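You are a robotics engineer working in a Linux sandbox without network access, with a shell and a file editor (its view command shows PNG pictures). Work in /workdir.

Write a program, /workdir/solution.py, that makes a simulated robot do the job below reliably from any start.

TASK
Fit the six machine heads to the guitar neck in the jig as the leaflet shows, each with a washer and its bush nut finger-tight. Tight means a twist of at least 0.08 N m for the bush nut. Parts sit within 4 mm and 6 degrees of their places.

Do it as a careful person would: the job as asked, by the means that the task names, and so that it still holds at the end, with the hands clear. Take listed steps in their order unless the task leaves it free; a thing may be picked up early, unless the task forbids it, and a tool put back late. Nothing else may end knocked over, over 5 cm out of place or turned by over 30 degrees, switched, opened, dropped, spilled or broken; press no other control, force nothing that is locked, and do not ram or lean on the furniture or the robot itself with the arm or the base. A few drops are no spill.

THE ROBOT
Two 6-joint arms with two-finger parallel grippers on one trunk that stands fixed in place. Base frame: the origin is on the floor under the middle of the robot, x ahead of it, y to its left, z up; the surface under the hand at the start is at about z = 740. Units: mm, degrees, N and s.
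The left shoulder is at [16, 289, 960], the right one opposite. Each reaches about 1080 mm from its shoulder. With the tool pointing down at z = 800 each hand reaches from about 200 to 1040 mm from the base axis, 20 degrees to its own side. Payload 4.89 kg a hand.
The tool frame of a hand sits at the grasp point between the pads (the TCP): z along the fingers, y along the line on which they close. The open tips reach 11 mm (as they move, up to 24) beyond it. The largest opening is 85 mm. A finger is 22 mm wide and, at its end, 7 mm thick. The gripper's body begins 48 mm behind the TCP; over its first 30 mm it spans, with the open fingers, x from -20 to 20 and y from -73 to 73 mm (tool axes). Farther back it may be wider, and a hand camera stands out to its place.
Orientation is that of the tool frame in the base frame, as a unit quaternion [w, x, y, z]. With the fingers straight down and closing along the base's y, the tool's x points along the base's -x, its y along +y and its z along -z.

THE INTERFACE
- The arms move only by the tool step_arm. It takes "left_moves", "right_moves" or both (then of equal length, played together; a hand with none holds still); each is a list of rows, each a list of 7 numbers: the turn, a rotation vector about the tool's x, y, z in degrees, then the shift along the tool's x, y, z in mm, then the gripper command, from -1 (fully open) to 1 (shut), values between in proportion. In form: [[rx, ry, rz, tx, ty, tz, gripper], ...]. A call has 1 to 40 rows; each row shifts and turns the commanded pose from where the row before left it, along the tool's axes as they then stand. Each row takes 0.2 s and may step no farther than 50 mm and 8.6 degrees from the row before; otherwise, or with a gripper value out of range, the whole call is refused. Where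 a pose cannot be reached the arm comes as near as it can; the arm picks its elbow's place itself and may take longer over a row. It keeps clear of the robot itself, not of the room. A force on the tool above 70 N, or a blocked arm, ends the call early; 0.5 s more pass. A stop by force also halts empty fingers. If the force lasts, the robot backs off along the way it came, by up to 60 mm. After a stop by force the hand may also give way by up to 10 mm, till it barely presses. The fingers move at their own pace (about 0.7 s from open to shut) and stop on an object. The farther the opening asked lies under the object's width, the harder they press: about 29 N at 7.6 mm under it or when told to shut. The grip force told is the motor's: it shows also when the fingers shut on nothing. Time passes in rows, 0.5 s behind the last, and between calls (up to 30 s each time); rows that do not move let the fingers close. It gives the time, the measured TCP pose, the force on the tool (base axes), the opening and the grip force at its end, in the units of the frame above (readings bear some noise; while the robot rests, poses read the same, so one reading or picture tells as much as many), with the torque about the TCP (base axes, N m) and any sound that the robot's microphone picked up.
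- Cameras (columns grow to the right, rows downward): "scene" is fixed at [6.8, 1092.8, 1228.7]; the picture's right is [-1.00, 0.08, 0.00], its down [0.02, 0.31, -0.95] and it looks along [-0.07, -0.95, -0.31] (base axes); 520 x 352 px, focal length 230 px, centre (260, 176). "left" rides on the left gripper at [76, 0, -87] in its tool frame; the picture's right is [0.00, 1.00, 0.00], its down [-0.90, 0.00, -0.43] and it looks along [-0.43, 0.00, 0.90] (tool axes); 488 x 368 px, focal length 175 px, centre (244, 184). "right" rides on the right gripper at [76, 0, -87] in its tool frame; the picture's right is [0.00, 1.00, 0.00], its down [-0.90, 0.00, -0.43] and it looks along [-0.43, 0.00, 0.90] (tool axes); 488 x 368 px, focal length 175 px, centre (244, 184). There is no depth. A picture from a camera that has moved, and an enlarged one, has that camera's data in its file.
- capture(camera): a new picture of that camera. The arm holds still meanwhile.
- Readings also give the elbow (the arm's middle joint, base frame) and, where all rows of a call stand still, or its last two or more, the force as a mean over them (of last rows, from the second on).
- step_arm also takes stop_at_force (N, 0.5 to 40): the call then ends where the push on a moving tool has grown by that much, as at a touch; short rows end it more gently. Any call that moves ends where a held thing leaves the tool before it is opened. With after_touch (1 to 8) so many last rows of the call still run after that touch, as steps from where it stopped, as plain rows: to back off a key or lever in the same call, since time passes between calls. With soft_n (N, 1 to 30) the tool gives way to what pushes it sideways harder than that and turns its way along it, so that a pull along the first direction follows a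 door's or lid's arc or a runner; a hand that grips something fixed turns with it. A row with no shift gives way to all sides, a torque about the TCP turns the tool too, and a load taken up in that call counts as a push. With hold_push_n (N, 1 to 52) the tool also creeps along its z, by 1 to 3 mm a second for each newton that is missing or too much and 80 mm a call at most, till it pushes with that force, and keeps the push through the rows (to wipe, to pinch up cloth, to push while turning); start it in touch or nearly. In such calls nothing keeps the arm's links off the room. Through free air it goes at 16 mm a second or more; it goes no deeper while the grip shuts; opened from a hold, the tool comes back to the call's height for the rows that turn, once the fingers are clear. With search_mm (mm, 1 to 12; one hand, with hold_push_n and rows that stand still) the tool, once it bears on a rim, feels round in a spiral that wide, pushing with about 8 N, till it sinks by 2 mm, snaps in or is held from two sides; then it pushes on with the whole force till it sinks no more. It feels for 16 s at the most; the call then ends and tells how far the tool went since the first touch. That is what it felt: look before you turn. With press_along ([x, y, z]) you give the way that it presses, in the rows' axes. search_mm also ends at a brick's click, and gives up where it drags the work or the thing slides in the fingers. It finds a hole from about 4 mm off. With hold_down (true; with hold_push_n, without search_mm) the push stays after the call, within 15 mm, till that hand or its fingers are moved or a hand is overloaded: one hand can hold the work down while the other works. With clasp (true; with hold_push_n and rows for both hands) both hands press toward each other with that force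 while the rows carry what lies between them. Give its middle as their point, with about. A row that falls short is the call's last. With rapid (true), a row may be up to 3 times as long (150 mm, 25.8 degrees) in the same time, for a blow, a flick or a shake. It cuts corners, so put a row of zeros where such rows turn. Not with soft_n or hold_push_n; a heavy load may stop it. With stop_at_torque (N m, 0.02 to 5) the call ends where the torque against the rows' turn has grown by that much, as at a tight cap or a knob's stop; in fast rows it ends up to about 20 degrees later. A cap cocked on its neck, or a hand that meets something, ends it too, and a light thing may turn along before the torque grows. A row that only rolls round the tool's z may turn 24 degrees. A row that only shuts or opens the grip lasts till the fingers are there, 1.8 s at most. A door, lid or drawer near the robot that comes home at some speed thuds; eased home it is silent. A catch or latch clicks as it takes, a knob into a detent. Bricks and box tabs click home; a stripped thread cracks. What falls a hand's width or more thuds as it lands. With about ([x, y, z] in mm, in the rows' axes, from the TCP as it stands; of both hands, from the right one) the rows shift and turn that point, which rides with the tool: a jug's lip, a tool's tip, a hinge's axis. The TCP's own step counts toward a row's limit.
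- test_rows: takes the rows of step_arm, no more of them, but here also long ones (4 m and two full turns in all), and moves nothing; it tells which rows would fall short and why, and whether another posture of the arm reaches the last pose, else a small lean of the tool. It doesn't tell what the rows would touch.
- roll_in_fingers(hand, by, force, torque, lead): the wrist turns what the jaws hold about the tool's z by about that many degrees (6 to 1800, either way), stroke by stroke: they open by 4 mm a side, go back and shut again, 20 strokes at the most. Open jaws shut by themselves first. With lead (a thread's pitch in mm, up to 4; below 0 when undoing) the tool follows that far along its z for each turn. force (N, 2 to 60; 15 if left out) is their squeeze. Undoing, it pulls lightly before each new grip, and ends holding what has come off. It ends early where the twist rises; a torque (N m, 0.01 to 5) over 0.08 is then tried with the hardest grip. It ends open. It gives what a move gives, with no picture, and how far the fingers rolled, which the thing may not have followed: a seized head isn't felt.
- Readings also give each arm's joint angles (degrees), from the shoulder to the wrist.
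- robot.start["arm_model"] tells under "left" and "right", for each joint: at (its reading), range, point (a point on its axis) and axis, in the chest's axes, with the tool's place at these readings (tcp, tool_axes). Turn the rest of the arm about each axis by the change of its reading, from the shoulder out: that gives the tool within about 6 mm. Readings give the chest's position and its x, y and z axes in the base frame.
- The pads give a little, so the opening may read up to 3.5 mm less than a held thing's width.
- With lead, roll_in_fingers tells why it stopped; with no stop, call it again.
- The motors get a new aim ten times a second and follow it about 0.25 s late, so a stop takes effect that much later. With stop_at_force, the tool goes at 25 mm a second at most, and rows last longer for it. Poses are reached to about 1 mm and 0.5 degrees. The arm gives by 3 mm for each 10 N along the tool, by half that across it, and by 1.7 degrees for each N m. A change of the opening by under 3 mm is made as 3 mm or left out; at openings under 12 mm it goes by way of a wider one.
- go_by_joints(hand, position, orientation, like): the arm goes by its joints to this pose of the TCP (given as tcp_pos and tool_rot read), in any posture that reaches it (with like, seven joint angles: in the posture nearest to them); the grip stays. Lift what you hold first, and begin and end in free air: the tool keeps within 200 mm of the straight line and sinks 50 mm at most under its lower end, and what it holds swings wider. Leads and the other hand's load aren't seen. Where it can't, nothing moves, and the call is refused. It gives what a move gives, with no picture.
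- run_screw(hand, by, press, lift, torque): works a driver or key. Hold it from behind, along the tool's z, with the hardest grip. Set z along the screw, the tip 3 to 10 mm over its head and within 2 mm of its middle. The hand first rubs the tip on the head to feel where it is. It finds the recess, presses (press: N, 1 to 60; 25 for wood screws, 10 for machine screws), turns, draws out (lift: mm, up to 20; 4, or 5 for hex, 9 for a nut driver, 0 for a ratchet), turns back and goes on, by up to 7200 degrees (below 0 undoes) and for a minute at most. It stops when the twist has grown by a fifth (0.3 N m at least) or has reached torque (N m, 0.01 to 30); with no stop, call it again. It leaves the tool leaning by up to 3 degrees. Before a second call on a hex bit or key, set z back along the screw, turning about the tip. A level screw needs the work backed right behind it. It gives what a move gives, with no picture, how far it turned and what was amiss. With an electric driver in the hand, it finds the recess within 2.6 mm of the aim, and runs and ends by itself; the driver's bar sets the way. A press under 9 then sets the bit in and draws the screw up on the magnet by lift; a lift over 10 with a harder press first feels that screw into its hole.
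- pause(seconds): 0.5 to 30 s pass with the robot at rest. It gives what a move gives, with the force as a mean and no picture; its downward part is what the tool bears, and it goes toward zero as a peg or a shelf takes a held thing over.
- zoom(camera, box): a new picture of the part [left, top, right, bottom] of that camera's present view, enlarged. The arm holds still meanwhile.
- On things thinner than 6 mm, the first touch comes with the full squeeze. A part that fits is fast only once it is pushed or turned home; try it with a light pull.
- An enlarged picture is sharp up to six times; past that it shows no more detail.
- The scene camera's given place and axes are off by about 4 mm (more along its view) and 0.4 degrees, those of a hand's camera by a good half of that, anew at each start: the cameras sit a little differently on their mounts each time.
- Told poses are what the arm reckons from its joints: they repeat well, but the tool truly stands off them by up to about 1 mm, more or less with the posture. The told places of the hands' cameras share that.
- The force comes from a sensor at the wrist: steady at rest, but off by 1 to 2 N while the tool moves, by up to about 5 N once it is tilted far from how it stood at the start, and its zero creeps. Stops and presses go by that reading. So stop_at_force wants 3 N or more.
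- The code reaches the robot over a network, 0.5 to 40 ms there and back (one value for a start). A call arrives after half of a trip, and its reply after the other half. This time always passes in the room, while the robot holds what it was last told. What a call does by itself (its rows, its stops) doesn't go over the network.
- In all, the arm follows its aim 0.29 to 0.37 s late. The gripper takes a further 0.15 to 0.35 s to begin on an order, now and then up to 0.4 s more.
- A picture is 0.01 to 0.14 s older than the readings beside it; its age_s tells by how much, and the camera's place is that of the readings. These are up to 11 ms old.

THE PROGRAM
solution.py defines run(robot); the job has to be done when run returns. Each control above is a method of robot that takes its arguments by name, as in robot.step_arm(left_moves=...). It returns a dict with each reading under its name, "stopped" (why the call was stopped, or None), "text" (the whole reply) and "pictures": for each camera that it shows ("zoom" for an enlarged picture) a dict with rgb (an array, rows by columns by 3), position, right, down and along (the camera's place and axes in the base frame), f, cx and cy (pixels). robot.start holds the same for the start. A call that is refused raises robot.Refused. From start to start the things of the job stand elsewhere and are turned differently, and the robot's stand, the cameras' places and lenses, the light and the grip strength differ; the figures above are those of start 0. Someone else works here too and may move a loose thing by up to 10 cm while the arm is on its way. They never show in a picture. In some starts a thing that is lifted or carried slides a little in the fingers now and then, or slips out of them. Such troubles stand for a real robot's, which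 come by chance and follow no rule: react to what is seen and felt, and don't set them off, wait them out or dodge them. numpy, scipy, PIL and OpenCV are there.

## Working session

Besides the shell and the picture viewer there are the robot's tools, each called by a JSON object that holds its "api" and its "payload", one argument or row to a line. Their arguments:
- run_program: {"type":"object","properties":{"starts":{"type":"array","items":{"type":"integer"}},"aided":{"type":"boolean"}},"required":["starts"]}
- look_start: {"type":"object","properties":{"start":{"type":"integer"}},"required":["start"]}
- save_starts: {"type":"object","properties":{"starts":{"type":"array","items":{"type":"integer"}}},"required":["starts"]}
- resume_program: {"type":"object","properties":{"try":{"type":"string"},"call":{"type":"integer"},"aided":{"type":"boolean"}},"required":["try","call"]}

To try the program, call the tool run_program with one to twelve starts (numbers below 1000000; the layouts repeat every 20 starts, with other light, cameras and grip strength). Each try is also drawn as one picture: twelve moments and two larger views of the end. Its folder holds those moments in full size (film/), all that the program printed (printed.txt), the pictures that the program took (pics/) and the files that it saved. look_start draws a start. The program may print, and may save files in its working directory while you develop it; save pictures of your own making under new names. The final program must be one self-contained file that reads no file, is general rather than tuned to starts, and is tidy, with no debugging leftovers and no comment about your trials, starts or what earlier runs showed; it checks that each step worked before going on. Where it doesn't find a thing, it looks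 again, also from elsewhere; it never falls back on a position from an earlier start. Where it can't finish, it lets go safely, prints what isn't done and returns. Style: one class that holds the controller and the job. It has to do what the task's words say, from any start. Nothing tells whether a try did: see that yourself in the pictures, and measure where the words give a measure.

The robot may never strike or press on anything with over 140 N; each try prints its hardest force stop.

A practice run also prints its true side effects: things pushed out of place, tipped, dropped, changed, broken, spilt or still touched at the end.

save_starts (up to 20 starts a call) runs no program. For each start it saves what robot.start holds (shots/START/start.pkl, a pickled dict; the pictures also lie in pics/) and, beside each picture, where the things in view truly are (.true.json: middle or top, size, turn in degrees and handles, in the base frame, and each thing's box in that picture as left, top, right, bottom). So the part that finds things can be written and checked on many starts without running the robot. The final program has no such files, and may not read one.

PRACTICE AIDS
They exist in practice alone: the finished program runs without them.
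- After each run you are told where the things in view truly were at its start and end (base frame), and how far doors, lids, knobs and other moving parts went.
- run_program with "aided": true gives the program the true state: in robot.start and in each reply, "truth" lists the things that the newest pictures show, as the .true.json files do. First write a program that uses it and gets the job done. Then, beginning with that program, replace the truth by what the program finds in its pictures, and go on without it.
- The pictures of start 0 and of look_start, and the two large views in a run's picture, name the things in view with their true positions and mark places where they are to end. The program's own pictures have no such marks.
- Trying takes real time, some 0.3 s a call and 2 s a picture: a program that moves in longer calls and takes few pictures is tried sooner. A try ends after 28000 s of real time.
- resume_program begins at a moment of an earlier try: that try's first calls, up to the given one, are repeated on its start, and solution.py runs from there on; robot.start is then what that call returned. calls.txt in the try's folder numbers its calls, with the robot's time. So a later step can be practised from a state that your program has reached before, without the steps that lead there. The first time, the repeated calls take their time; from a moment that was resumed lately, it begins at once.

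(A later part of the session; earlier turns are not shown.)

```bash
cd /workdir && sed -n 420,700p src/n_class.py; cat dev/hook.py dev/truth.py dev/full.py dev/off.py dev/sheet.py
```

```text
            raise Mishap("the neck was not gripped")
        return neck

    def steer_neck(self, neck, rise):
        """Holds the neck over its place, rise above it, true to what the hand can do. Its pose."""
        for _ in range(6):
            lean = abs(BALANCE[1] * np.radians(neck[5]))
            miss = placed(self.jig, BALANCE + [0, 0, FACE + rise + lean]) - placed(neck, BALANCE)
            swing = wrap(self.jig[3] - neck[3])
            if np.abs(miss[:2]).max() < 0.65 and abs(miss[2]) < 2 and abs(swing) < 0.27:
                break
            before = self.tool()
            self.shift(miss.round(), round(swing * 2) / 2, pace=15, rest=4)
            neck = self.see_fingerboard(self.carried(neck, before))
        return neck

    def seat_neck(self, neck):
        """Lifts the neck and lowers it over the posts. True if it then lies in its place."""
        on_posts = np.linalg.norm(neck[:2] - self.jig[:2]) < 3 and neck[2] < self.jig[2] + FACE + 10
        neck = self.pick_neck(neck)
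        before = self.tool()
        self.shift([0, 0, 12 if on_posts else 40], pace=6, rest=3)
        neck = self.see_fingerboard(self.carried(neck, before))
        if not on_posts:
            neck = self.steer_neck(neck, 36)
            before = self.tool()
            self.shift([0, 0, -22], pace=3, rest=3)
            neck = self.see_fingerboard(self.carried(neck, before))
        self.steer_neck(neck, 13)
        self.press(24, 9)
        self.grip(66.0)
        self.shift([0, 0, 32], rest=3)
        neck = self.see_fingerboard(np.r_[placed(self.jig, (0, 0, FACE)), self.jig[3:]])
        heel = placed(neck, HEEL) - placed(self.jig, HEEL + [0, 0, FACE])
        return abs(neck[2] - self.jig[2] - FACE - 1) < 2 and abs(heel[2] - 0.5) < 2.5

    def fit_neck(self):
        for _ in range(4):
            neck = self.find_neck()
            ends = (placed(neck, BALANCE), placed(self.jig, BALANCE))
            self.use(min(self.left, self.right, key=lambda arm: max(self.distance(arm, end) for end in ends)))
            if self.attempt(self.seat_neck, neck):
                return
        raise RuntimeError("the neck is not seated")

    # Step 4: the washers. The left hand reaches all posts and the whole peg board.

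    def post(self, index):
        return placed(self.jig, GRID[index] + [0, 0, HEAD_HEIGHT])

    def survey_posts(self):
        view = self.look_down(self.jig[:3] + [0, 0, HEAD_HEIGHT], self.clear + 15, 135)
        found = [post_top(view, self.post(index), 2) for index in range(6)]
        NOTE("posts", [(top - self.post(i))[:2] for i, (top, _) in enumerate(found)], np.array([score for _, score in found]))
        if min(score for _, score in found) < 0.45:
            raise RuntimeError("a post does not stand through its hole")
        return [top for top, _ in found]

    def survey_rings(self, kind):
        for x, y in ((-135, -10), (-120, -150), (-120, 130)):
            spot = placed(self.jig, (x, y, PEG_HEIGHT - JIG_HEIGHT))
            view = self.look_down(spot, spot[2] + 110, 430)
            found = rings_in(view, kind, spot, (100, 220), 16)
            found = [ring for ring in found if np.any(np.abs(ring[:2] - self.jig[:2]) > (65, 75))]
            NOTE("survey", kind.name, [ring[:2] for ring in found])
            if found:
                return sorted(found, key=lambda pose: pose[1])
        raise RuntimeError(f"no loose {kind.name} was found")

    def pick_ring(self, kind, stock):
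        """Lifts the next washer or nut off its peg. Where its top is in the hand."""
        if not stock:
            stock += self.survey_rings(kind)
        ring = stock.pop(0)
        self.arm.opening = kind.width + 8
        self.travel(ring[:3] + [0, 0, 10], 0)
        view = self.look(ring, 70)
        seen = rings_in(view, kind, ring[:3], (12, 12), 1)
        if not seen:
            stock.clear()
            raise Mishap(f"the {kind.name} has been moved")
        ring, met = fit_ring(view, kind, seen[0])
        yaw = wrap(ring[3], 60) if kind is NUT else 0
        grasp = ring[:3] - [0, 0, kind.bite]
        if not self.move((grasp + [0, 0, 8], yaw), (grasp, yaw), pace=6, rest=0, stop_at_force=8):
            raise Mishap("the fingers met something")
        self.align(np.zeros(3), grasp)
        width = self.grip(kind.squeeze)
        point = self.in_hand(ring) * [1, 0, 1]
        NOTE("gripped", kind.name, ring, met, width, self.in_hand(ring), self.reading("ft_force"))
        if abs(width - kind.width) > 1.2:
            raise Mishap(f"the {kind.name} was not gripped")
        self.shift([0, 0, 12], pace=4)
        return point

    def bring(self, kind, stock, top):
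        """Fetches a washer or nut to just above a post's top. Where it then is in the hand."""
        point = self.pick_ring(kind, stock)
        above = top + [0, 0, kind.height + 3]
        self.travel(above + [0, 0, point[2]], 0, self.clear)
        view = self.look(self.in_base(point), 50)
        seen, score = best_place(view, kind.outline, self.in_base(point), (5, 0.5, 0), 0.3, (self.yaw(), 0, 0))
        NOTE("held", self.in_hand(seen) - point, score, self.reading("gripper_width"))
        if abs(self.reading("gripper_width") - kind.width) > 1.2:
            raise Mishap(f"the {kind.name} has slipped")
        if abs(self.in_hand(seen)[0] - point[0]) > 0.7:
            point = self.in_hand(seen) * [1, 0, 1]
        self.align(point, above)
        self.trim(point, above)
        return point

    def inspect(self, index):
        """From straight above: a post's top, and the offset of its washer or None if none lies there."""
        view = self.look_down(self.post(index), self.clear, 50)
        top, top_score = post_top(view, self.post(index), 2)
        level = np.r_[top[:2], self.jig[2] + FACE + WASHER.height]
        washer, score = best_place(view, circle(7.5), level, (2.4, 2.4, 0), 0.3)
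        NOTE("inspect", index, top - self.post(index), top_score, "washer", washer - level, score)
        return top, washer - level if score > 0.6 else None

    def sweep(self, top):
        """With the fingertips round a post and down on the face, brushes its washer to the middle."""
        spot = np.r_[top[:2], self.jig[2] + FACE + 0.7]
        self.align(np.zeros(3), spot, within=0.8)
        self.trim(np.zeros(3), spot)
        self.shift([0, 0, round(self.jig[2] + FACE - 0.5 - self.tool()[0][2])])
        NOTE("sweep", self.tool()[0] - spot, self.reading("ft_force"))
        self.grip(12.5)
        NOTE("swept", self.tool()[0] - spot, self.reading("ft_force"), self.reading("gripper_width"), self.reading("gripper_force"))
        self.grip(20.0)

    def centre_washer(self, index, within=0.65):
        """Sweeps a washer until a nut's sleeve will pass through it. The post's top."""
        for _ in range(4):
            top, offset = self.inspect(index)
            if offset is None:
                raise Mishap("no washer lies round the post")
            if np.linalg.norm(offset) < within:
                break
            across = np.degrees(np.arctan2(offset[1], offset[0])) + 90
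            self.arm.opening = 20.0
            self.travel(np.r_[top[:2], self.jig[2] + FACE + 1], wrap(across, 180), pace=25, rest=0)
            self.sweep(top)
            within = max(within, 0.65)
        return top

    def place_washer(self, index, stock, top):
        self.bring(WASHER, stock, top)
        self.shift([0, 0, self.jig[2] + FACE + 0.7 - self.tool()[0][2]], pace=3, stop_at_force=4)
        self.grip(20.0)
        self.sweep(top)
        if self.inspect(index)[1] is None:
            raise Mishap("no washer lies round the post")
        return True

    def fit_washers(self):
        self.use(self.left)
        stock = []
        for index, top in enumerate(self.survey_posts()):
            if not any(self.attempt(self.place_washer, index, stock, top) for _ in range(5)):
                raise RuntimeError(f"{6 - index} washers are not on their posts")

    # Step 5: the bush nuts.

    def place_nut(self, index, stock):
        """Slides a nut down a post and lets it go at the start of the thread."""
        top = self.centre_washer(index)
        point = self.bring(NUT, stock, top)
        self.press(17, 3)
        NOTE("nut down", self.in_base(point) - top)
        for _ in range(2):
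            if self.in_base(point)[2] > top[2] + 5:
                self.step([STILL], hold_push_n=4, search_mm=2)
                NOTE("searched", self.in_base(point) - top)
        if self.in_base(point)[2] > top[2] + 5:
            raise Mishap("the nut does not go over its post")
        self.grip(17.0)
        return True

    def see_nut(self, index):
        """From beside a post: the place and yaw of its nut's top face."""
        if np.linalg.norm(self.tool()[0] - self.post(index)) > 15:
            self.arm.opening = 20.0
            self.travel(self.post(index) + [0, 0, 3], 0)
        view = self.look(self.post(index) - [0, 0, 6], 50)
        top = post_top(view, self.post(index), 2)[0]
        (place, score), yaw = max(((best_place(view, NUT.outline, top - [0, 0, 5], (0, 0, 4), 0.3, (yaw, 0, 0)), yaw)
                                   for yaw in range(0, 60, 4)), key=lambda result: result[0][1])
        NOTE("nut", index, place - self.jig[:3], wrap(yaw - self.yaw(), 60), score)
        if score < 0.35:
            raise Mishap("no nut is seen on the post")
        return np.r_[place, yaw]

    def roll(self, angle, opening, **options):
        """Sets the opening, then turns the hand about its own axis; a positive angle screws in."""
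        self.arm.opening = opening
        turned = np.linspace(0, angle, int(np.ceil(abs(angle) / 23.5)) + 1).round(1)
        return self.step([STILL] + [[0, 0, part, 0, 0, 0] for part in np.diff(turned)], **options)

    def straddle(self, nut):
        """Puts the open fingers beside a nut's flats, with the wrist wound back. The stroke that this leaves."""
        spot = np.r_[nut[:2], self.jig[2] + FACE + 2.7]
        heading = self.heading(spot)
        wound = WRIST - (heading + WRIST - nut[3]) % 60
        self.arm.opening = 17.0
        self.move((spot, self.yaw()), pace=15, rest=0)
        self.roll(wrap(self.yaw() - heading) - wound, 17.0)
        self.align(np.zeros(3), spot)
        self.trim(np.zeros(3), spot)
        return (wound + WRIST) // 60 * 60

    def run_down(self, angle, stroke):
        """Spins the nut in by about that angle. False if it stuck before."""
        while angle > 0:
            part = min(stroke, np.ceil(angle / 60) * 60)
            if not self.roll(part, 8.0, stop_at_torque=0.1):
                NOTE("stuck", angle, self.yaw(), self.reading("torque"))
                self.grip(17.0)
                return False
            angle -= part
            self.roll(-part if angle > 0 else min(0, stroke - part - 170), 17.0)
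        return True

    def tighten(self):
        """True if the nut took the twist."""
        self.reply = self.robot.roll_in_fingers(hand=self.arm.name, by=720, force=15, torque=TWIST, lead=PITCH)
        self.arm.opening = 18.0
        return "torque asked" in (self.reply["stopped"] or "")

    def screw(self, index):
        """Screws a nut down onto its washer. True once it is there and tight."""
        stuck = tight = swept = False
        for _ in range(8):
            nut = self.see_nut(index)
            rise = nut[2] - self.jig[2] - SEATED
            if tight and rise < 0.8:
                return True
            if (stuck or tight) and rise >= 0.8:
                self.straddle(nut)
                self.roll(120, 17.0)
                self.roll(-120, 0.0)
                self.grip(17.0)
            if (stuck or tight) and rise >= 0.8 or rise > THREAD + 0.3 and not swept:
                self.centre_washer(index, within=0.0)
                stuck, tight, swept = False, False, True
                continue
            stroke = self.straddle(nut)
            stuck = not self.run_down(rise / PITCH * 360 - 150, stroke)
            tight = not stuck and self.tighten()
        return False

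    def fit_nuts(self):
        stock = []
        for index in range(6):
            if not any(self.attempt(self.place_nut, index, stock) for _ in range(5)):
                raise RuntimeError(f"{6 - index} bush nuts are not on their posts")
            if not any(self.attempt(self.screw, index) for _ in range(3)):
                raise RuntimeError("a bush nut does not screw home")

    def work(self):
        steps = [("finding the jig", self.set_up), ("the machine heads", self.fit_heads), ("the neck", self.fit_neck),
                 ("the washers", self.fit_washers), ("the bush nuts", self.fit_nuts)]
        try:
            while steps:
                steps[0][1]()
                self.save(steps[0][1].__name__)
                steps.pop(0)
            print("All six machine heads are fitted and their bush nuts are tight.")
        except (RuntimeError, Mishap, self.robot.Refused) as trouble:
            print(f"Stopped: {trouble}. Not done: {', '.join(name for name, _ in steps)}.")
            self.let_go()
        self.park()


import pickle, time, sys
np.set_printoptions(precision=2, suppress=True, linewidth=200)
_J = [None]
def NOTE(*a):
    j = _J[0]
    print('[%s #%s]' % ((j.reply['time'], j.calls) if j else ('', '')), *[round(float(x), 3) if isinstance(x, (float, np.floating)) else x for x in a])

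class Spy:
    def __init__(s, r, job): s._r = r; s._j = job
    def __getattr__(s, n):
        a = getattr(s._r, n)
        if n in ('start', 'Refused'): return a
        def f(**k):
            out = a(**k); s._j.calls += 1
            if out.get('stopped') and 'as much as was asked' not in out['stopped']: print('   STOP', n, out['stopped'])
            extra = [l for l in out['text'].split('\n') if not l.startswith(('time', 'left_', 'right_', 'chest', 'right joints', 'left joints', 'stopped'))]
            if extra and n not in ('zoom', 'capture'): print('   TEXT', n, ' | '.join(extra))
            return out
        return f

class Dev(MachineHeadFitter):
    def __init__(s, robot, state=None):
        s.calls = 0
        if 'right' not in robot.start.get('pictures', {}) or 'left' not in robot.start['pictures']:
            robot.start['pictures'] = {h: dict(f=175.1, rgb=np.zeros((368, 488, 3))) for h in ('left', 'right')}
        super().__init__(Spy(robot, s)); _J[0] = s
        if state: s.__dict__.update(pickle.load(open(state, 'rb')))
    def view_of(s, picture):
        v = super().view_of(picture)
        who = sys._getframe(2).f_code.co_name
        if who == 'look_down': who = sys._getframe(3).f_code.co_name
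        d = dict(vars(v)); d['rgb'] = cv2.imencode('.png', picture['rgb'])[1]; d['balance'] = s.arm.balance; d['tool'] = s.tool(); d['jig'] = s.jig
        pickle.dump(d, open('v%03d_%s.pkl' % (s.calls, who), 'wb'))
        return v
    def save(s, name):
        s.step([STILL])
        NOTE('STATE', name)
        pickle.dump({k: v for k, v in s.__dict__.items() if k not in ('robot', 'reply')}, open('state_%s.pkl' % name, 'wb'))

def TRUTH(j, at, tag=''):
    out = j.robot.capture(camera=j.arm.name)
    t = out.get('truth') or []
    if isinstance(t, dict): t = t.get('things', [])
    for x in t:
        c = np.array(x.get('centre', x.get('middle', [0, 0, 0])), float)
        if np.linalg.norm(c[:2] - at[:2]) < 17 and 'neck' not in x['name']:
            NOTE('   TRUTH', tag, x['name'], c - j.jig[:3], x.get('yaw'), x.get('size'))
def run(robot):
    Dev(robot).work()
import sys,pickle,json,glob,os
sys.path.insert(0,'/workdir/tmp')
from mont import mont
for _f in sorted(glob.glob('/workdir/src/[a-m]_*.py')): exec(open(_f).read())
np.set_printoptions(precision=3,suppress=True,linewidth=200)
def mkview(p,tcp=None,mount=np.zeros(6),gain=1):
    U,_,Vt=np.linalg.svd(np.column_stack([p['right'],p['down'],p['along']])); A=U@Vt
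    place=np.array(p['position'],float) if tcp is None else np.array(tcp)+A@CAMERA_AXES.T@CAMERA_PLACE
    return remounted(SimpleNamespace(rgb=(p['rgb']*gain).astype(np.float32),f=p['f'],centre=np.array([p['cx'],p['cy']])-0.5,told_place=place,told_axes=A),mount)
def loadv(f,mount=np.zeros(6)):
    p,t=pickle.load(open(f,'rb')); return mkview(p,t[0],mount)
def draw(view,outline,pose,s=1,im=None,col=(0,0,255)):
    if im is None: im=cv2.resize(np.clip(view.rgb[...,::-1],0,255).astype(np.uint8),None,fx=s,fy=s,interpolation=cv2.INTER_CUBIC)
    eye=(view.place-pose[:3])@turn(*pose[3:]); facing=((eye[:2]-outline[:,:2])*outline[:,2:4]).sum(1)>0
    P=np.column_stack([outline[:,:2],np.where(facing,outline[:,4],outline[:,5])])
    for u in project(view,placed(pose,P)): cv2.circle(im,tuple(int(a) for a in ((u+.5)*s)),1 if s>1 else 0,col,-1)
    return im
def NOTE(*a): pass
def lv(f):
    d=pickle.load(open(f,'rb')); d['rgb']=(cv2.imdecode(d['rgb'],-1)*d['balance']).astype(np.float32); return SimpleNamespace(**d)
def u8(v,name=''):
    im=np.ascontiguousarray(np.clip(v.rgb[...,::-1],0,255).astype(np.uint8)); cv2.putText(im,name,(4,14),0,0.5,(0,255,255),1); return im
exec(open('/workdir/dev/off.py').read())
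out,cols,sc=sys.argv[1],int(sys.argv[2]),float(sys.argv[3])
ims=[]
for f in sys.argv[4:]:
    v=lv(f); v.rgb=cv2.resize(v.rgb,None,fx=sc,fy=sc,interpolation=cv2.INTER_AREA); ims.append(u8(v,f.split('/')[-2][:3]+' '+os.path.basename(f)[:-4]))
cv2.imwrite(out,mont(ims,cols))
```

```bash
cd /workdir && ls runs | tr '\n' ' '; echo; ls runs/020_start1 | head -80 | tr '\n' ' '; df -h /workdir | tail -1; du -sh runs
```

```text
002_start0 003_start0 004_start0 005_start0 006_start0 007_start0 007_start9 008_start0 008_start9 009_start0 010_start0 011_start0 011_start3 011_start9 012_start0 012_start15 013_start0 014_start0 015_start0 016_start0 017_start0 018_start0 019_start0 020_start1 020_start2 020_start4 020_start5 020_start6 020_start7 
calls.txt film film.png pics printed.txt solution.py state_fit_heads.pkl state_fit_neck.pkl state_set_up.pkl v003_find_jig.pkl v007_calibrate.pkl v009_calibrate.pkl v011_calibrate.pkl v013_calibrate.pkl v015_calibrate.pkl v018_find_jig.pkl v022_calibrate.pkl v024_calibrate.pkl v026_calibrate.pkl v028_calibrate.pkl v030_calibrate.pkl v033_survey_heads.pkl v035_survey_heads.pkl v037_pick_head.pkl v042_seat_head.pkl v047_seat_head.pkl v049_pick_head.pkl v053_seat_head.pkl v058_seat_head.pkl v061_pick_head.pkl v066_seat_head.pkl v072_seat_head.pkl v074_pick_head.pkl v078_seat_head.pkl v083_seat_head.pkl v085_pick_head.pkl v089_seat_head.pkl v097_seat_head.pkl v099_pick_head.pkl v103_seat_head.pkl v109_seat_head.pkl v112_find_neck.pkl v114_see_fingerboard.pkl v118_see_fingerboard.pkl v120_see_fingerboard.pkl v122_see_fingerboard.pkl v124_see_fingerboard.pkl v126_see_fingerboard.pkl v130_see_fingerboard.pkl v134_survey_posts.pkl v136_survey_rings.pkl v138_pick_ring.pkl v143_bring.pkl v155_inspect.pkl v157_pick_ring.pkl v165_bring.pkl v175_inspect.pkl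 v177_pick_ring.pkl v182_bring.pkl v193_inspect.pkl v195_pick_ring.pkl v196_attempt.pkl v200_survey_rings.pkl v202_pick_ring.pkl v203_attempt.pkl v207_survey_rings.pkl v209_pick_ring.pkl v210_attempt.pkl v214_survey_rings.pkl v216_pick_ring.pkl v217_attempt.pkl v221_survey_rings.pkl v223_pick_ring.pkl v224_attempt.pkl /dev/vda        252G  2.2G   80G   3% /
709M	runs
```

```bash
cd /workdir && ls runs/*/v*_survey_rings.pkl | tr '\n' ' '; python3 dev/sheet.py tmp/s1.png 3 1 runs/020_start1/v136_survey_rings.pkl runs/020_start5/v*_survey_rings.pkl runs/020_start6/v1*_survey_rings.pkl runs/020_start7/v*_survey_rings.pkl; python3 -c "
import cv2;print(cv2.imread('/workdir/tmp/s1.png').shape)"
```

```text
runs/012_start0/v136_survey_rings.pkl runs/012_start0/v138_survey_rings.pkl runs/012_start15/v132_survey_rings.pkl runs/012_start15/v134_survey_rings.pkl runs/013_start0/v136_survey_rings.pkl runs/014_start0/v136_survey_rings.pkl runs/014_start0/v259_survey_rings.pkl runs/015_start0/v259_survey_rings.pkl runs/017_start0/v136_survey_rings.pkl runs/017_start0/v138_survey_rings.pkl runs/018_start0/v136_survey_rings.pkl runs/019_start0/v230_survey_rings.pkl runs/020_start1/v136_survey_rings.pkl runs/020_start1/v200_survey_rings.pkl runs/020_start1/v207_survey_rings.pkl runs/020_start1/v214_survey_rings.pkl runs/020_start1/v221_survey_rings.pkl runs/020_start2/v129_survey_rings.pkl runs/020_start2/v237_survey_rings.pkl runs/020_start4/v131_survey_rings.pkl runs/020_start4/v247_survey_rings.pkl runs/020_start5/v133_survey_rings.pkl runs/020_start5/v245_survey_rings.pkl runs/020_start5/v435_survey_rings.pkl runs/020_start5/v444_survey_rings.pkl runs/020_start5/v453_survey_rings.pkl runs/020_start5/v462_survey_rings.pkl runs/020_start6/v131_survey_rings.pkl runs/020_start6/v231_survey_rings.pkl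 runs/020_start6/v238_survey_rings.pkl runs/020_start6/v245_survey_rings.pkl runs/020_start6/v252_survey_rings.pkl runs/020_start7/v148_survey_rings.pkl runs/020_start7/v262_survey_rings.pkl runs/020_start7/v450_survey_rings.pkl runs/020_start7/v459_survey_rings.pkl runs/020_start7/v468_survey_rings.pkl runs/020_start7/v477_survey_rings.pkl (1840, 1464, 3)
```

View /workdir/tmp/s1.png

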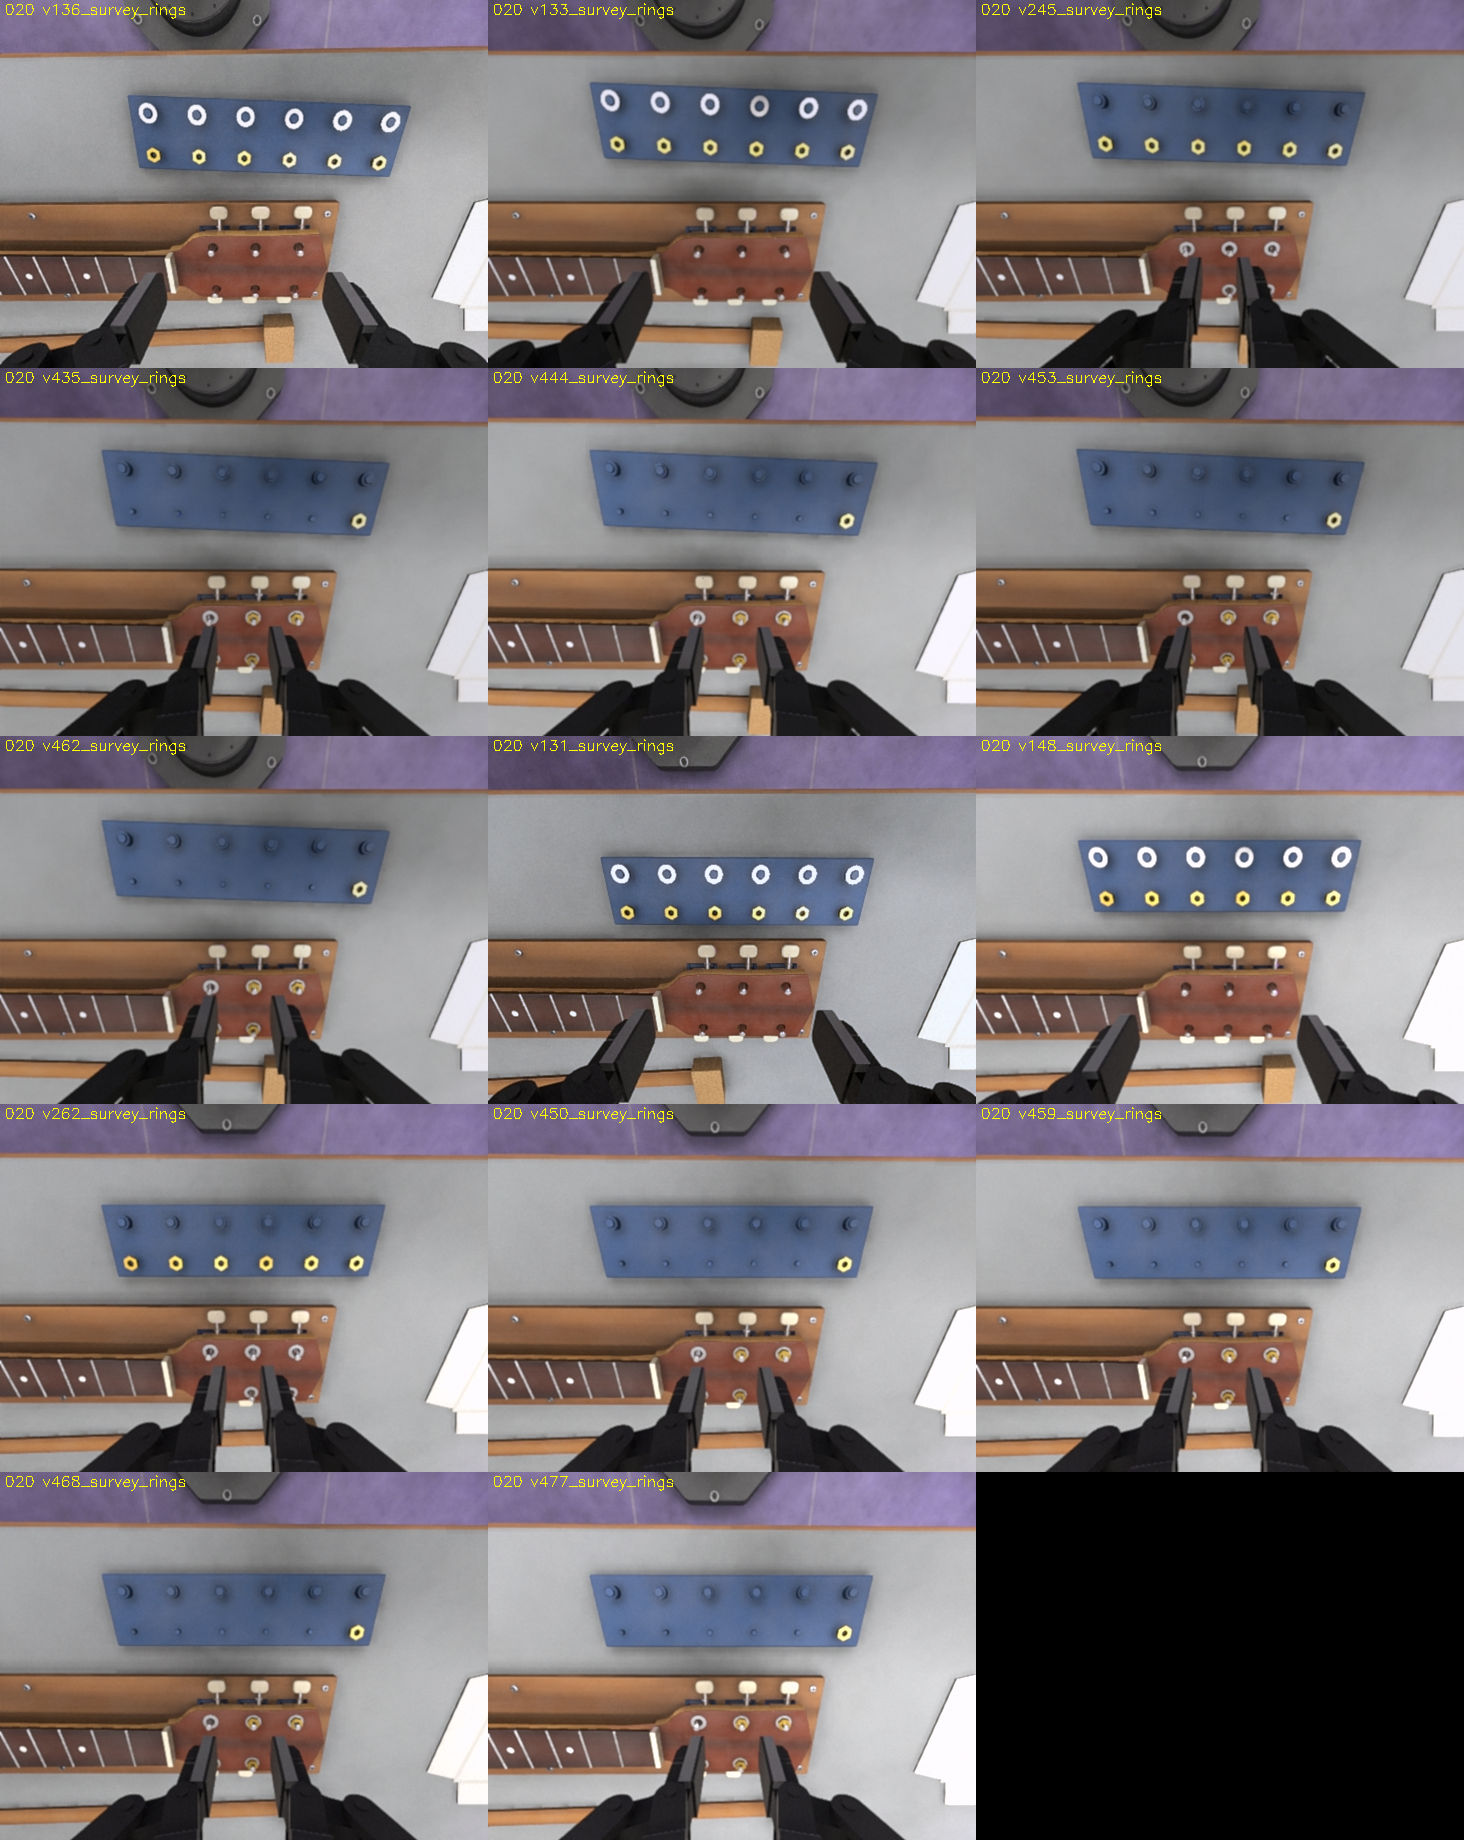

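```bash
cd /workdir && for d in runs/020_start*; do echo == $d; grep -E "in hand|held|MISHAP|STOP|fingerboard" $d/printed.txt | cut -c1-170 | sed -E 's/heel.*//' | head -40; done
```

```text
== runs/020_start1
[79.4 #42] in hand [ 0.18  0.14  0.    0.21 -0.   -0.  ] 1.0
[98.5 #53] in hand [-0.18  0.19  0.   -0.3  -0.    0.  ] 0.983
[126.7 #66] in hand [-0.15  0.03  0.    0.62 -0.   -0.  ] 0.983
[149.8 #78] in hand [-0.11 -0.21  0.   -0.16 -0.   -0.  ] 1.0
[166.2 #89] in hand [-0.18 -0.14  0.   -0.17 -0.    0.  ] 1.0
[189.5 #103] in hand [ 0.41  0.1   0.   -0.35 -0.   -0.  ] 1.0
[207.5 #114] fingerboard [133.73  13.09  29.27   3.32   0.     0.35] moved [-0.11  0.01  0.38 -0.07  0.    0.25] 0.92 
[214.1 #118] fingerboard [134.34  13.27  69.85   3.28  -0.08   0.44] moved [ 0.69  0.06  0.44 -0.04  0.    0.01] 0.886 
[217.7 #120] fingerboard [ 0.03 -0.8  65.35  0.07  0.32  0.55] moved [ 0.14  0.02  0.11 -0.05  0.    0.02] 0.858 
[219.4 #122] fingerboard [-0.31  0.3  66.05  0.08  0.32  0.56] moved [-0.05  0.   -0.    0.01  0.    0.  ] 0.864 
[222.3 #124] fingerboard [ 0.31  0.4  43.86  0.07  0.32  0.56] moved [ 0.02 -0.01  0.01 -0.    0.    0.  ] 0.869 
[224.1 #126] fingerboard [-0.71 -0.01 43.12  0.07  0.32  0.55] moved [-0.02 -0.   -0.04  0.    0.   -0.01] 0.875 
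[230.7 #130] fingerboard [-0.04  0.72 26.09 -0.04 -0.    0.26] moved [-0.04  0.72  1.29 -0.04 -0.    0.26] 0.943 
[252.0 #143] held [-0.15 -0.07  0.  ] 0.784 14.7
[278.8 #165] held [ 0.   -0.15  0.  ] 0.813 14.7
[301.3 #182] held [-0.   -0.07 -0.  ] 0.791 14.7
[316.6 #195] MISHAP place_washer the washer has been moved [-107.61   31.2    15.9 ] 23.1
[323.1 #202] MISHAP place_washer the washer has been moved [-107.96   32.25   14.9 ] 23.1
[329.8 #209] MISHAP place_washer the washer has been moved [-107.61   33.1    15.4 ] 23.1
[336.6 #216] MISHAP place_washer the washer has been moved [-107.36   33.2    15.2 ] 23.1
[343.3 #223] MISHAP place_washer the washer has been moved [-107.27   32.15   15.6 ] 23.1
== runs/020_start2
[87.0 #42] in hand [ 0.44  0.22  0.   -0.28 -0.    0.  ] 1.0
[106.2 #53] in hand [ 0.22  0.03  0.    0.55 -0.    0.  ] 1.0
[123.9 #64] in hand [-0.24 -0.18  0.    0.1  -0.    0.  ] 1.0
[142.8 #76] in hand [-0.34 -0.09  0.   -0.31 -0.   -0.  ] 1.0
[168.8 #88] in hand [ 0.05  0.36  0.   -0.56 -0.    0.  ] 1.0
[190.9 #99] in hand [ 0.03 -0.27  0.   -0.11 -0.    0.  ] 1.0
[204.6 #109] fingerboard [177.77 -26.93  28.48  -3.83  -0.     0.06] moved [-0.4  -0.18 -0.07  0.02  0.   -0.09] 0.898 
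[211.0 #113] fingerboard [178.37 -26.99  67.44  -3.88   0.07  -0.06] moved [ 0.12  0.09  0.42 -0.05  0.    0.13] 0.835 
[214.7 #115] fingerboard [ 0.65  0.52 59.83 -0.15  0.32 -0.17] moved [-0.36  0.04 -1.06  0.08  0.   -0.19] 0.722 
[217.6 #117] fingerboard [ 0.53  0.82 37.88 -0.17  0.32 -0.19] moved [ 0.08 -0.   -0.05 -0.02  0.   -0.01] 0.722 
[219.3 #119] fingerboard [ 0.66 -0.28 37.85 -0.2   0.32 -0.17] moved [ 0.13  0.    0.07 -0.03  0.    0.02] 0.716 
[225.5 #123] fingerboard [ 0.77 -0.14 25.78 -0.11  0.    0.15] moved [ 0.77 -0.14  0.98 -0.11  0.    0.15] 0.909 
[247.4 #137] held [-0.67 -0.08 -0.  ] 0.481 14.5
[268.1 #153] held [-0.    0.15 -0.  ] 0.692 14.7
[288.9 #170] held [0.15 0.38 0.  ] 0.781 14.7
[308.8 #186] held [-0.53  0.15 -0.  ] 0.782 14.7
[330.6 #204] held [-0.38  0.15  0.  ] 0.766 14.7
[350.4 #219] held [-0.3   0.15 -0.  ] 0.791 14.7
[379.4 #244] held [-0.3   0.22  0.  ] 0.912 10.7
   STOP roll_in_fingers the twist at the wrist rose to the torque asked for
[499.6 #286] held [-0.07  0.23 -0.  ] 0.922 10.7
   STOP roll_in_fingers the twist at the wrist rose to the torque asked for
[641.2 #330] held [-0.15  0.15  0.  ] 0.929 10.7
   STOP roll_in_fingers the twist at the wrist rose to the torque asked for
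[744.6 #368] held [-0.45  0.22  0.  ] 0.923 10.7
   STOP step_arm stopped in row 1 (left hand): it sank and bears again, or is held from two sides; the commanded pose is now the measured one
   STOP roll_in_fingers the twist at the wrist rose to the torque asked for
[905.9 #431] held [-0.37  0.23  0.  ] 0.931 10.7
   STOP roll_in_fingers the twist at the wrist rose to the torque asked for
[1020.3 #473] held [0.22 0.15 0.  ] 0.932 10.7
   STOP roll_in_fingers the twist at the wrist rose to the torque asked for
== runs/020_start4
[78.0 #41] in hand [-0.02 -0.17  0.    0.01 -0.    0.  ] 1.0
[94.2 #52] in hand [-0.17 -0.16  0.    0.64 -0.    0.  ] 1.0
[112.3 #64] in hand [-0.02 -0.1   0.   -0.19 -0.    0.  ] 1.0
[129.9 #75] in hand [ 0.29  0.21  0.   -0.12 -0.    0.  ] 1.0
[158.1 #88] in hand [ 0.14  0.24  0.   -0.13 -0.    0.  ] 0.983
[176.3 #99] in hand [-0.15  0.13  0.   -0.81 -0.   -0.  ] 0.983
[193.2 #109] fingerboard [125.7  -60.44  28.45   3.15  -0.     0.1 ] moved [ 0.29  0.22  0.01  0.04 -0.    0.04] 0.892 
[199.6 #113] fingerboard [126.11 -60.6   69.28   3.12  -0.     0.33] moved [ 0.11 -0.06  0.83 -0.03  0.    0.23] 0.864 
[203.3 #115] fingerboard [-0.78 -0.13 62.97 -0.01  0.01  0.38] moved [-0.46  0.01 -0.42  0.11  0.   -0.11] 0.818 
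[205.1 #117] fingerboard [ 0.27  0.07 64.79 -0.02  0.01  0.39] moved [ 0.05  0.    0.02 -0.01  0.    0.  ] 0.83 
[208.0 #119] fingerboard [ 1.03  0.37 42.19 -0.01  0.01  0.37] moved [-0.04  0.   -0.1   0.01  0.   -0.02] 0.824 
[209.7 #121] fingerboard [-0.02  0.37 41.26 -0.    0.01  0.36] moved [-0.05  0.   -0.03  0.01  0.   -0.01] 0.818 
[216.0 #125] fingerboard [-0.13  0.18 25.4  -0.07  0.    0.14] moved [-0.13  0.18  0.6  -0.07  0.    0.14] 0.881 
[237.3 #138] held [ 0.3  -0.15 -0.  ] 0.787 14.7
[261.3 #157] held [-0.67 -0.15  0.  ] 0.612 14.7
[284.0 #175] held [-0.45 -0.3   0.  ] 0.528 14.7
[305.3 #191] held [-0.   -0.07 -0.  ] 0.789 14.7
[325.9 #207] held [-0.67 -0.15  0.  ] 0.671 14.7
[352.1 #224] held [-0.82  0.   -0.  ] 0.65 14.7
[389.5 #254] held [-0.22 -0.    0.  ] 0.911 10.7
   STOP roll_in_fingers the twist at the wrist rose to the torque asked for
[516.0 #306] held [-0.45  0.    0.  ] 0.915 10.7
   STOP roll_in_fingers the twist at the wrist rose to the torque asked for
[629.8 #347] held [-0.3 -0.   0. ] 0.912 10.7
   STOP step_arm stopped in row 12 (left hand): the held thing left the tool; the commanded pose is now the measured one
[692.4 #368] MISHAP screw stopped in row 12 (left hand): the held thing left the tool; the commanded pose is now the measured one [ 26.41 -42.13  30.4 ] 8.8
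   STOP roll_in_fingers the twist at the wrist rose to the torque asked for
[776.5 #404] held [-0.37 -0.    0.  ] 0.893 10.7
   STOP roll_in_fingers the twist at the wrist rose to the torque asked for
[894.0 #447] held [-0. -0.  0.] 0.91 10.7
   STOP roll_in_fingers the twist at the wrist rose to the torque asked for
[1033.9 #493] held [-0.37  0.   -0.  ] 0.906 10.7
   STOP roll_in_fingers the twist at the wrist rose to the torque asked for
== runs/020_start5
[77.4 #39] in hand [ 0.08  0.07  0.   -0.39 -0.    0.  ] 1.0
[105.2 #51] in hand [ 0.27  0.36  0.   -3.14 -0.    0.  ] 1.0
[125.2 #62] in hand [-0.19 -0.15  0.   -0.   -0.    0.  ] 1.0
[151.1 #74] in hand [-0.47  0.12  0.    0.24 -0.    0.  ] 1.0
[169.1 #85] in hand [ 0.13 -0.12 -0.    2.83  0.   -0.  ] 1.0
[196.9 #103] in hand [ 0.09 -0.15  0.   -0.51 -0.    0.  ] 1.0
[211.4 #113] fingerboard [133.98  15.13  29.37  -1.85  -0.     0.3 ] moved [-0.2  -0.4   1.61 -0.03 -0.    0.28] 0.892 
[219.7 #119] fingerboard [134.14  15.18  69.77  -1.87  -0.     0.37] moved [ 0.26 -0.05  0.3  -0.01 -0.    0.07] 0.864 
[223.1 #121] fingerboard [ 1.   -0.13 62.76 -0.1   0.24  0.19] moved [-0.36 -0.01 -0.53  0.07 -0.   -0.1 ] 0.784 
[226.1 #123] fingerboard [ 1.09 -0.23 41.16 -0.14  0.24  0.19] moved [ 0.19  0.   -0.01 -0.04 -0.    0.  ] 0.773 
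[232.6 #127] fingerboard [ 0.45  0.15 26.07  0.02 -0.    0.22] moved [ 0.45  0.15  1.27  0.02 -0.    0.22] 0.858 
[258.6 #140] held [0.07 0.15 0.  ] 0.859 14.8
[286.1 #158] held [-0.23  0.15  0.  ] 0.84 14.8
[313.0 #176] held [0.07 0.23 0.  ] 0.824 14.8
[337.3 #191] held [-0.67  0.3  -0.  ] 0.683 14.8
[361.8 #207] held [-0.37  0.08  0.  ] 0.605 14.8
[383.6 #224] held [-0.    0.22 -0.  ] 0.874 14.8
[419.1 #252] held [0.15 0.22 0.  ] 0.936 10.7
   STOP roll_in_fingers the twist at the wrist rose to the torque asked for
[554.2 #289] held [-0.3   0.22 -0.  ] 0.954 10.7
   STOP step_arm stopped in row 1 (left hand): it sank and bears again, or is held from two sides; the commanded pose is now the measured one
   STOP roll_in_fingers the twist at the wrist rose to the torque asked for
[684.7 #324] held [-0.3   0.23  0.  ] 0.952 10.7
   STOP roll_in_fingers the twist at the wrist rose to the torque asked for
[809.3 #359] held [-0.75  0.23 -0.  ] 0.939 10.7
   STOP roll_in_fingers the twist at the wrist rose to the torque asked for
[953.0 #398] held [0.   0.15 0.  ] 0.947 10.7
   STOP roll_in_fingers the twist at the wrist rose to the torque asked for
[1166.0 #428] MISHAP place_nut the bush nut has been moved [-55.51  75.41  15.4 ] 17.7
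[1176.0 #437] MISHAP place_nut the bush nut has been moved [-55.22  74.76  15.9 ] 18.3
[1185.8 #446] MISHAP place_nut the bush nut has been moved [-55.02  74.51  15.3 ] 18.3
[1195.6 #455] MISHAP place_nut the bush nut has been moved [-55.61  75.51  15.6 ] 18.3
[1205.6 #464] MISHAP place_nut the bush nut has been moved [-54.62  74.51  15.1 ] 18.3
== runs/020_start6
[76.9 #42] in hand [-0.17 -0.16  0.   -0.02 -0.    0.  ] 1.0
[93.9 #54] in hand [ 0.27  0.1   0.   -0.14 -0.    0.  ] 1.0
[110.7 #65] in hand [-0.11 -0.1   0.   -0.23 -0.    0.  ] 1.0
[132.8 #77] in hand [ 0.25 -0.06  0.    0.2  -0.    0.  ] 1.0
[152.7 #89] in hand [ 0.14 -0.    0.    0.39 -0.    0.  ] 1.0
[171.5 #100] in hand [-0.03  0.12  0.   -0.25 -0.    0.  ] 1.0
[188.8 #111] fingerboard [145.13 -64.68  29.26   4.    -0.     0.33] moved [ 0.06 -0.07  1.31 -0.02 -0.    0.31] 0.886 
[195.1 #115] fingerboard [145.58 -64.7   69.59   4.04   0.08   0.41] moved [-0.24  0.17  0.17  0.03 -0.   -0.01] 0.79 
[199.0 #117] fingerboard [-2.16 -0.59 65.73  0.36 -0.    0.55] moved [-0.21  0.    0.27  0.06  0.    0.06] 0.767 
[200.7 #119] fingerboard [ 1.04  0.62 65.79 -0.13  0.08  0.65] moved [-0.33  0.    0.11  0.08 -0.    0.02] 0.801 
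[203.5 #121] fingerboard [ 0.99  0.73 43.95 -0.14  0.16  0.65] moved [ 0.06 -0.   -0.39 -0.01 -0.   -0.08] 0.75 
[209.9 #125] fingerboard [ 1.3   0.64 26.52 -0.2  -0.    0.31] moved [ 1.3   0.64  1.72 -0.2  -0.    0.31] 0.858 
[232.9 #141] held [ 0.22 -0.3  -0.  ] 0.66 14.8
[254.7 #160] held [-0.9  -0.15  0.01] 0.681 14.8
[274.7 #176] held [-0.52 -0.23  0.  ] 0.669 14.8
[295.2 #194] held [ 0.3  -0.07  0.  ] 0.823 14.8
[315.3 #212] held [-0.6  0.   0. ] 0.601 14.8
[330.1 #226] MISHAP place_washer the washer has been moved [-93.22  58.18  14.7 ] 22.9
[336.7 #233] MISHAP place_washer the washer has been moved [-93.17  57.88  15.6 ] 22.9
[343.3 #240] MISHAP place_washer the washer has been moved [-93.32  57.23  15.5 ] 22.9
[349.9 #247] MISHAP place_washer the washer has been moved [-93.27  57.93  15.7 ] 22.9
[356.5 #254] MISHAP place_washer the washer has been moved [-93.62  57.08  14.9 ] 22.9
== runs/020_start7
[84.8 #42] in hand [ 0.25  0.25  0.   -0.35 -0.    0.  ] 1.0
[112.6 #55] in hand [ 0.02  0.29  0.   -0.09 -0.    0.  ] 1.0
[134.6 #67] in hand [-0.08 -0.27  0.    2.85 -0.    0.  ] 1.0
[153.0 #80] in hand [-0.16 -0.49  0.   -0.52 -0.    0.  ] 1.0
[168.1 #91] in hand [ 0.02 -0.38  0.   -0.15 -0.    0.  ] 1.0
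   STOP step_arm stopped in row 6 (right hand): the held thing left the tool; the commanded pose is now the measured one
[182.9 #101] MISHAP seat_head stopped in row 6 (right hand): the held thing left the tool; the commanded pose is now the measured one [ -88.93 -474.32   63.5 ] 0.0
[201.8 #114] in hand [ 0.31  0.21  0.   -0.43 -0.    0.  ] 1.0
[219.3 #124] fingerboard [135.92  50.69  29.23   2.64  -0.     0.23] moved [-0.16 -0.19  1.37 -0.01 -0.    0.24] 0.903 
[225.7 #128] fingerboard [136.1   50.83  69.64   2.66  -0.     0.41] moved [ 0.48 -0.09 -0.09  0.02 -0.    0.02] 0.881 
[229.4 #130] fingerboard [ 0.66  0.99 64.82 -0.31  0.24  0.46] moved [ 0.23 -0.   -0.18 -0.05  0.   -0.03] 0.892 
[231.2 #132] fingerboard [-0.45 -0.18 65.49  0.2   0.24  0.57] moved [-0.11 -0.01 -0.24  0.02  0.   -0.05] 0.881 
[234.1 #134] fingerboard [-0.13 -0.19 43.56  0.2   0.24  0.57] moved [ 0.01 -0.01 -0.03 -0.    0.   -0.01] 0.875 
[235.8 #136] fingerboard [-1.03 -1.29 41.69  0.15  0.24  0.48] moved [ 0.2  -0.   -0.37 -0.05  0.   -0.09] 0.881 
[237.5 #138] fingerboard [-1.23 -0.19 42.23  0.22  0.24  0.47] moved [-0.3  -0.   -0.06  0.07  0.   -0.01] 0.852 
[243.8 #142] fingerboard [-0.42 -0.02 26.32  0.05  0.    0.28] moved [-0.42 -0.02  1.52  0.05  0.    0.28] 0.926 
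[264.9 #155] held [-0.45 -0.07  0.  ] 0.58 14.8
[288.1 #174] held [-1.05 -0.15 -0.  ] 0.509 14.8
[310.7 #192] held [-0.15 -0.08 -0.  ] 0.789 14.8
[334.5 #212] held [ 0.07 -0.   -0.  ] 0.737 14.8
[355.8 #230] held [-0.37 -0.   -0.  ] 0.79 14.8
[376.5 #247] held [-0.75 -0.22 -0.  ] 0.576 14.8
[403.2 #269] held [-0.22  0.08 -0.  ] 0.92 10.8
   STOP roll_in_fingers the twist at the wrist rose to the torque asked for
[512.1 #310] held [-0.22 -0.07  0.  ] 0.912 10.8
   STOP roll_in_fingers the twist at the wrist rose to the torque asked for
[617.8 #342] held [-0.6   0.08 -0.  ] 0.914 10.8
   STOP roll_in_fingers the twist at the wrist rose to the torque asked for
[732.6 #382] held [-0.3 -0.   0. ] 0.922 10.8
   STOP roll_in_fingers the twist at the wrist rose to the torque asked for
[829.2 #415] held [-0.15 -0.    0.  ] 0.915 10.8
   STOP roll_in_fingers the twist at the wrist rose to the torque asked for
[924.2 #443] MISHAP place_nut the bush nut has been moved [-54.83  75.49  14.4 ] 18.0
[933.7 #452] MISHAP place_nut the bush nut has been moved [-55.08  76.24  15.6 ] 19.2
[943.4 #461] MISHAP place_nut the bush nut has been moved [-54.83  75.54  15.7 ] 19.2
[952.8 #470] MISHAP place_nut the bush nut has been moved [-54.73  75.34  15.1 ] 19.2
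[969.6 #484] held [-0.45 -0.   -0.  ] 0.943 10.8
   STOP roll_in_fingers the twist at the wrist rose to the torque asked for
```

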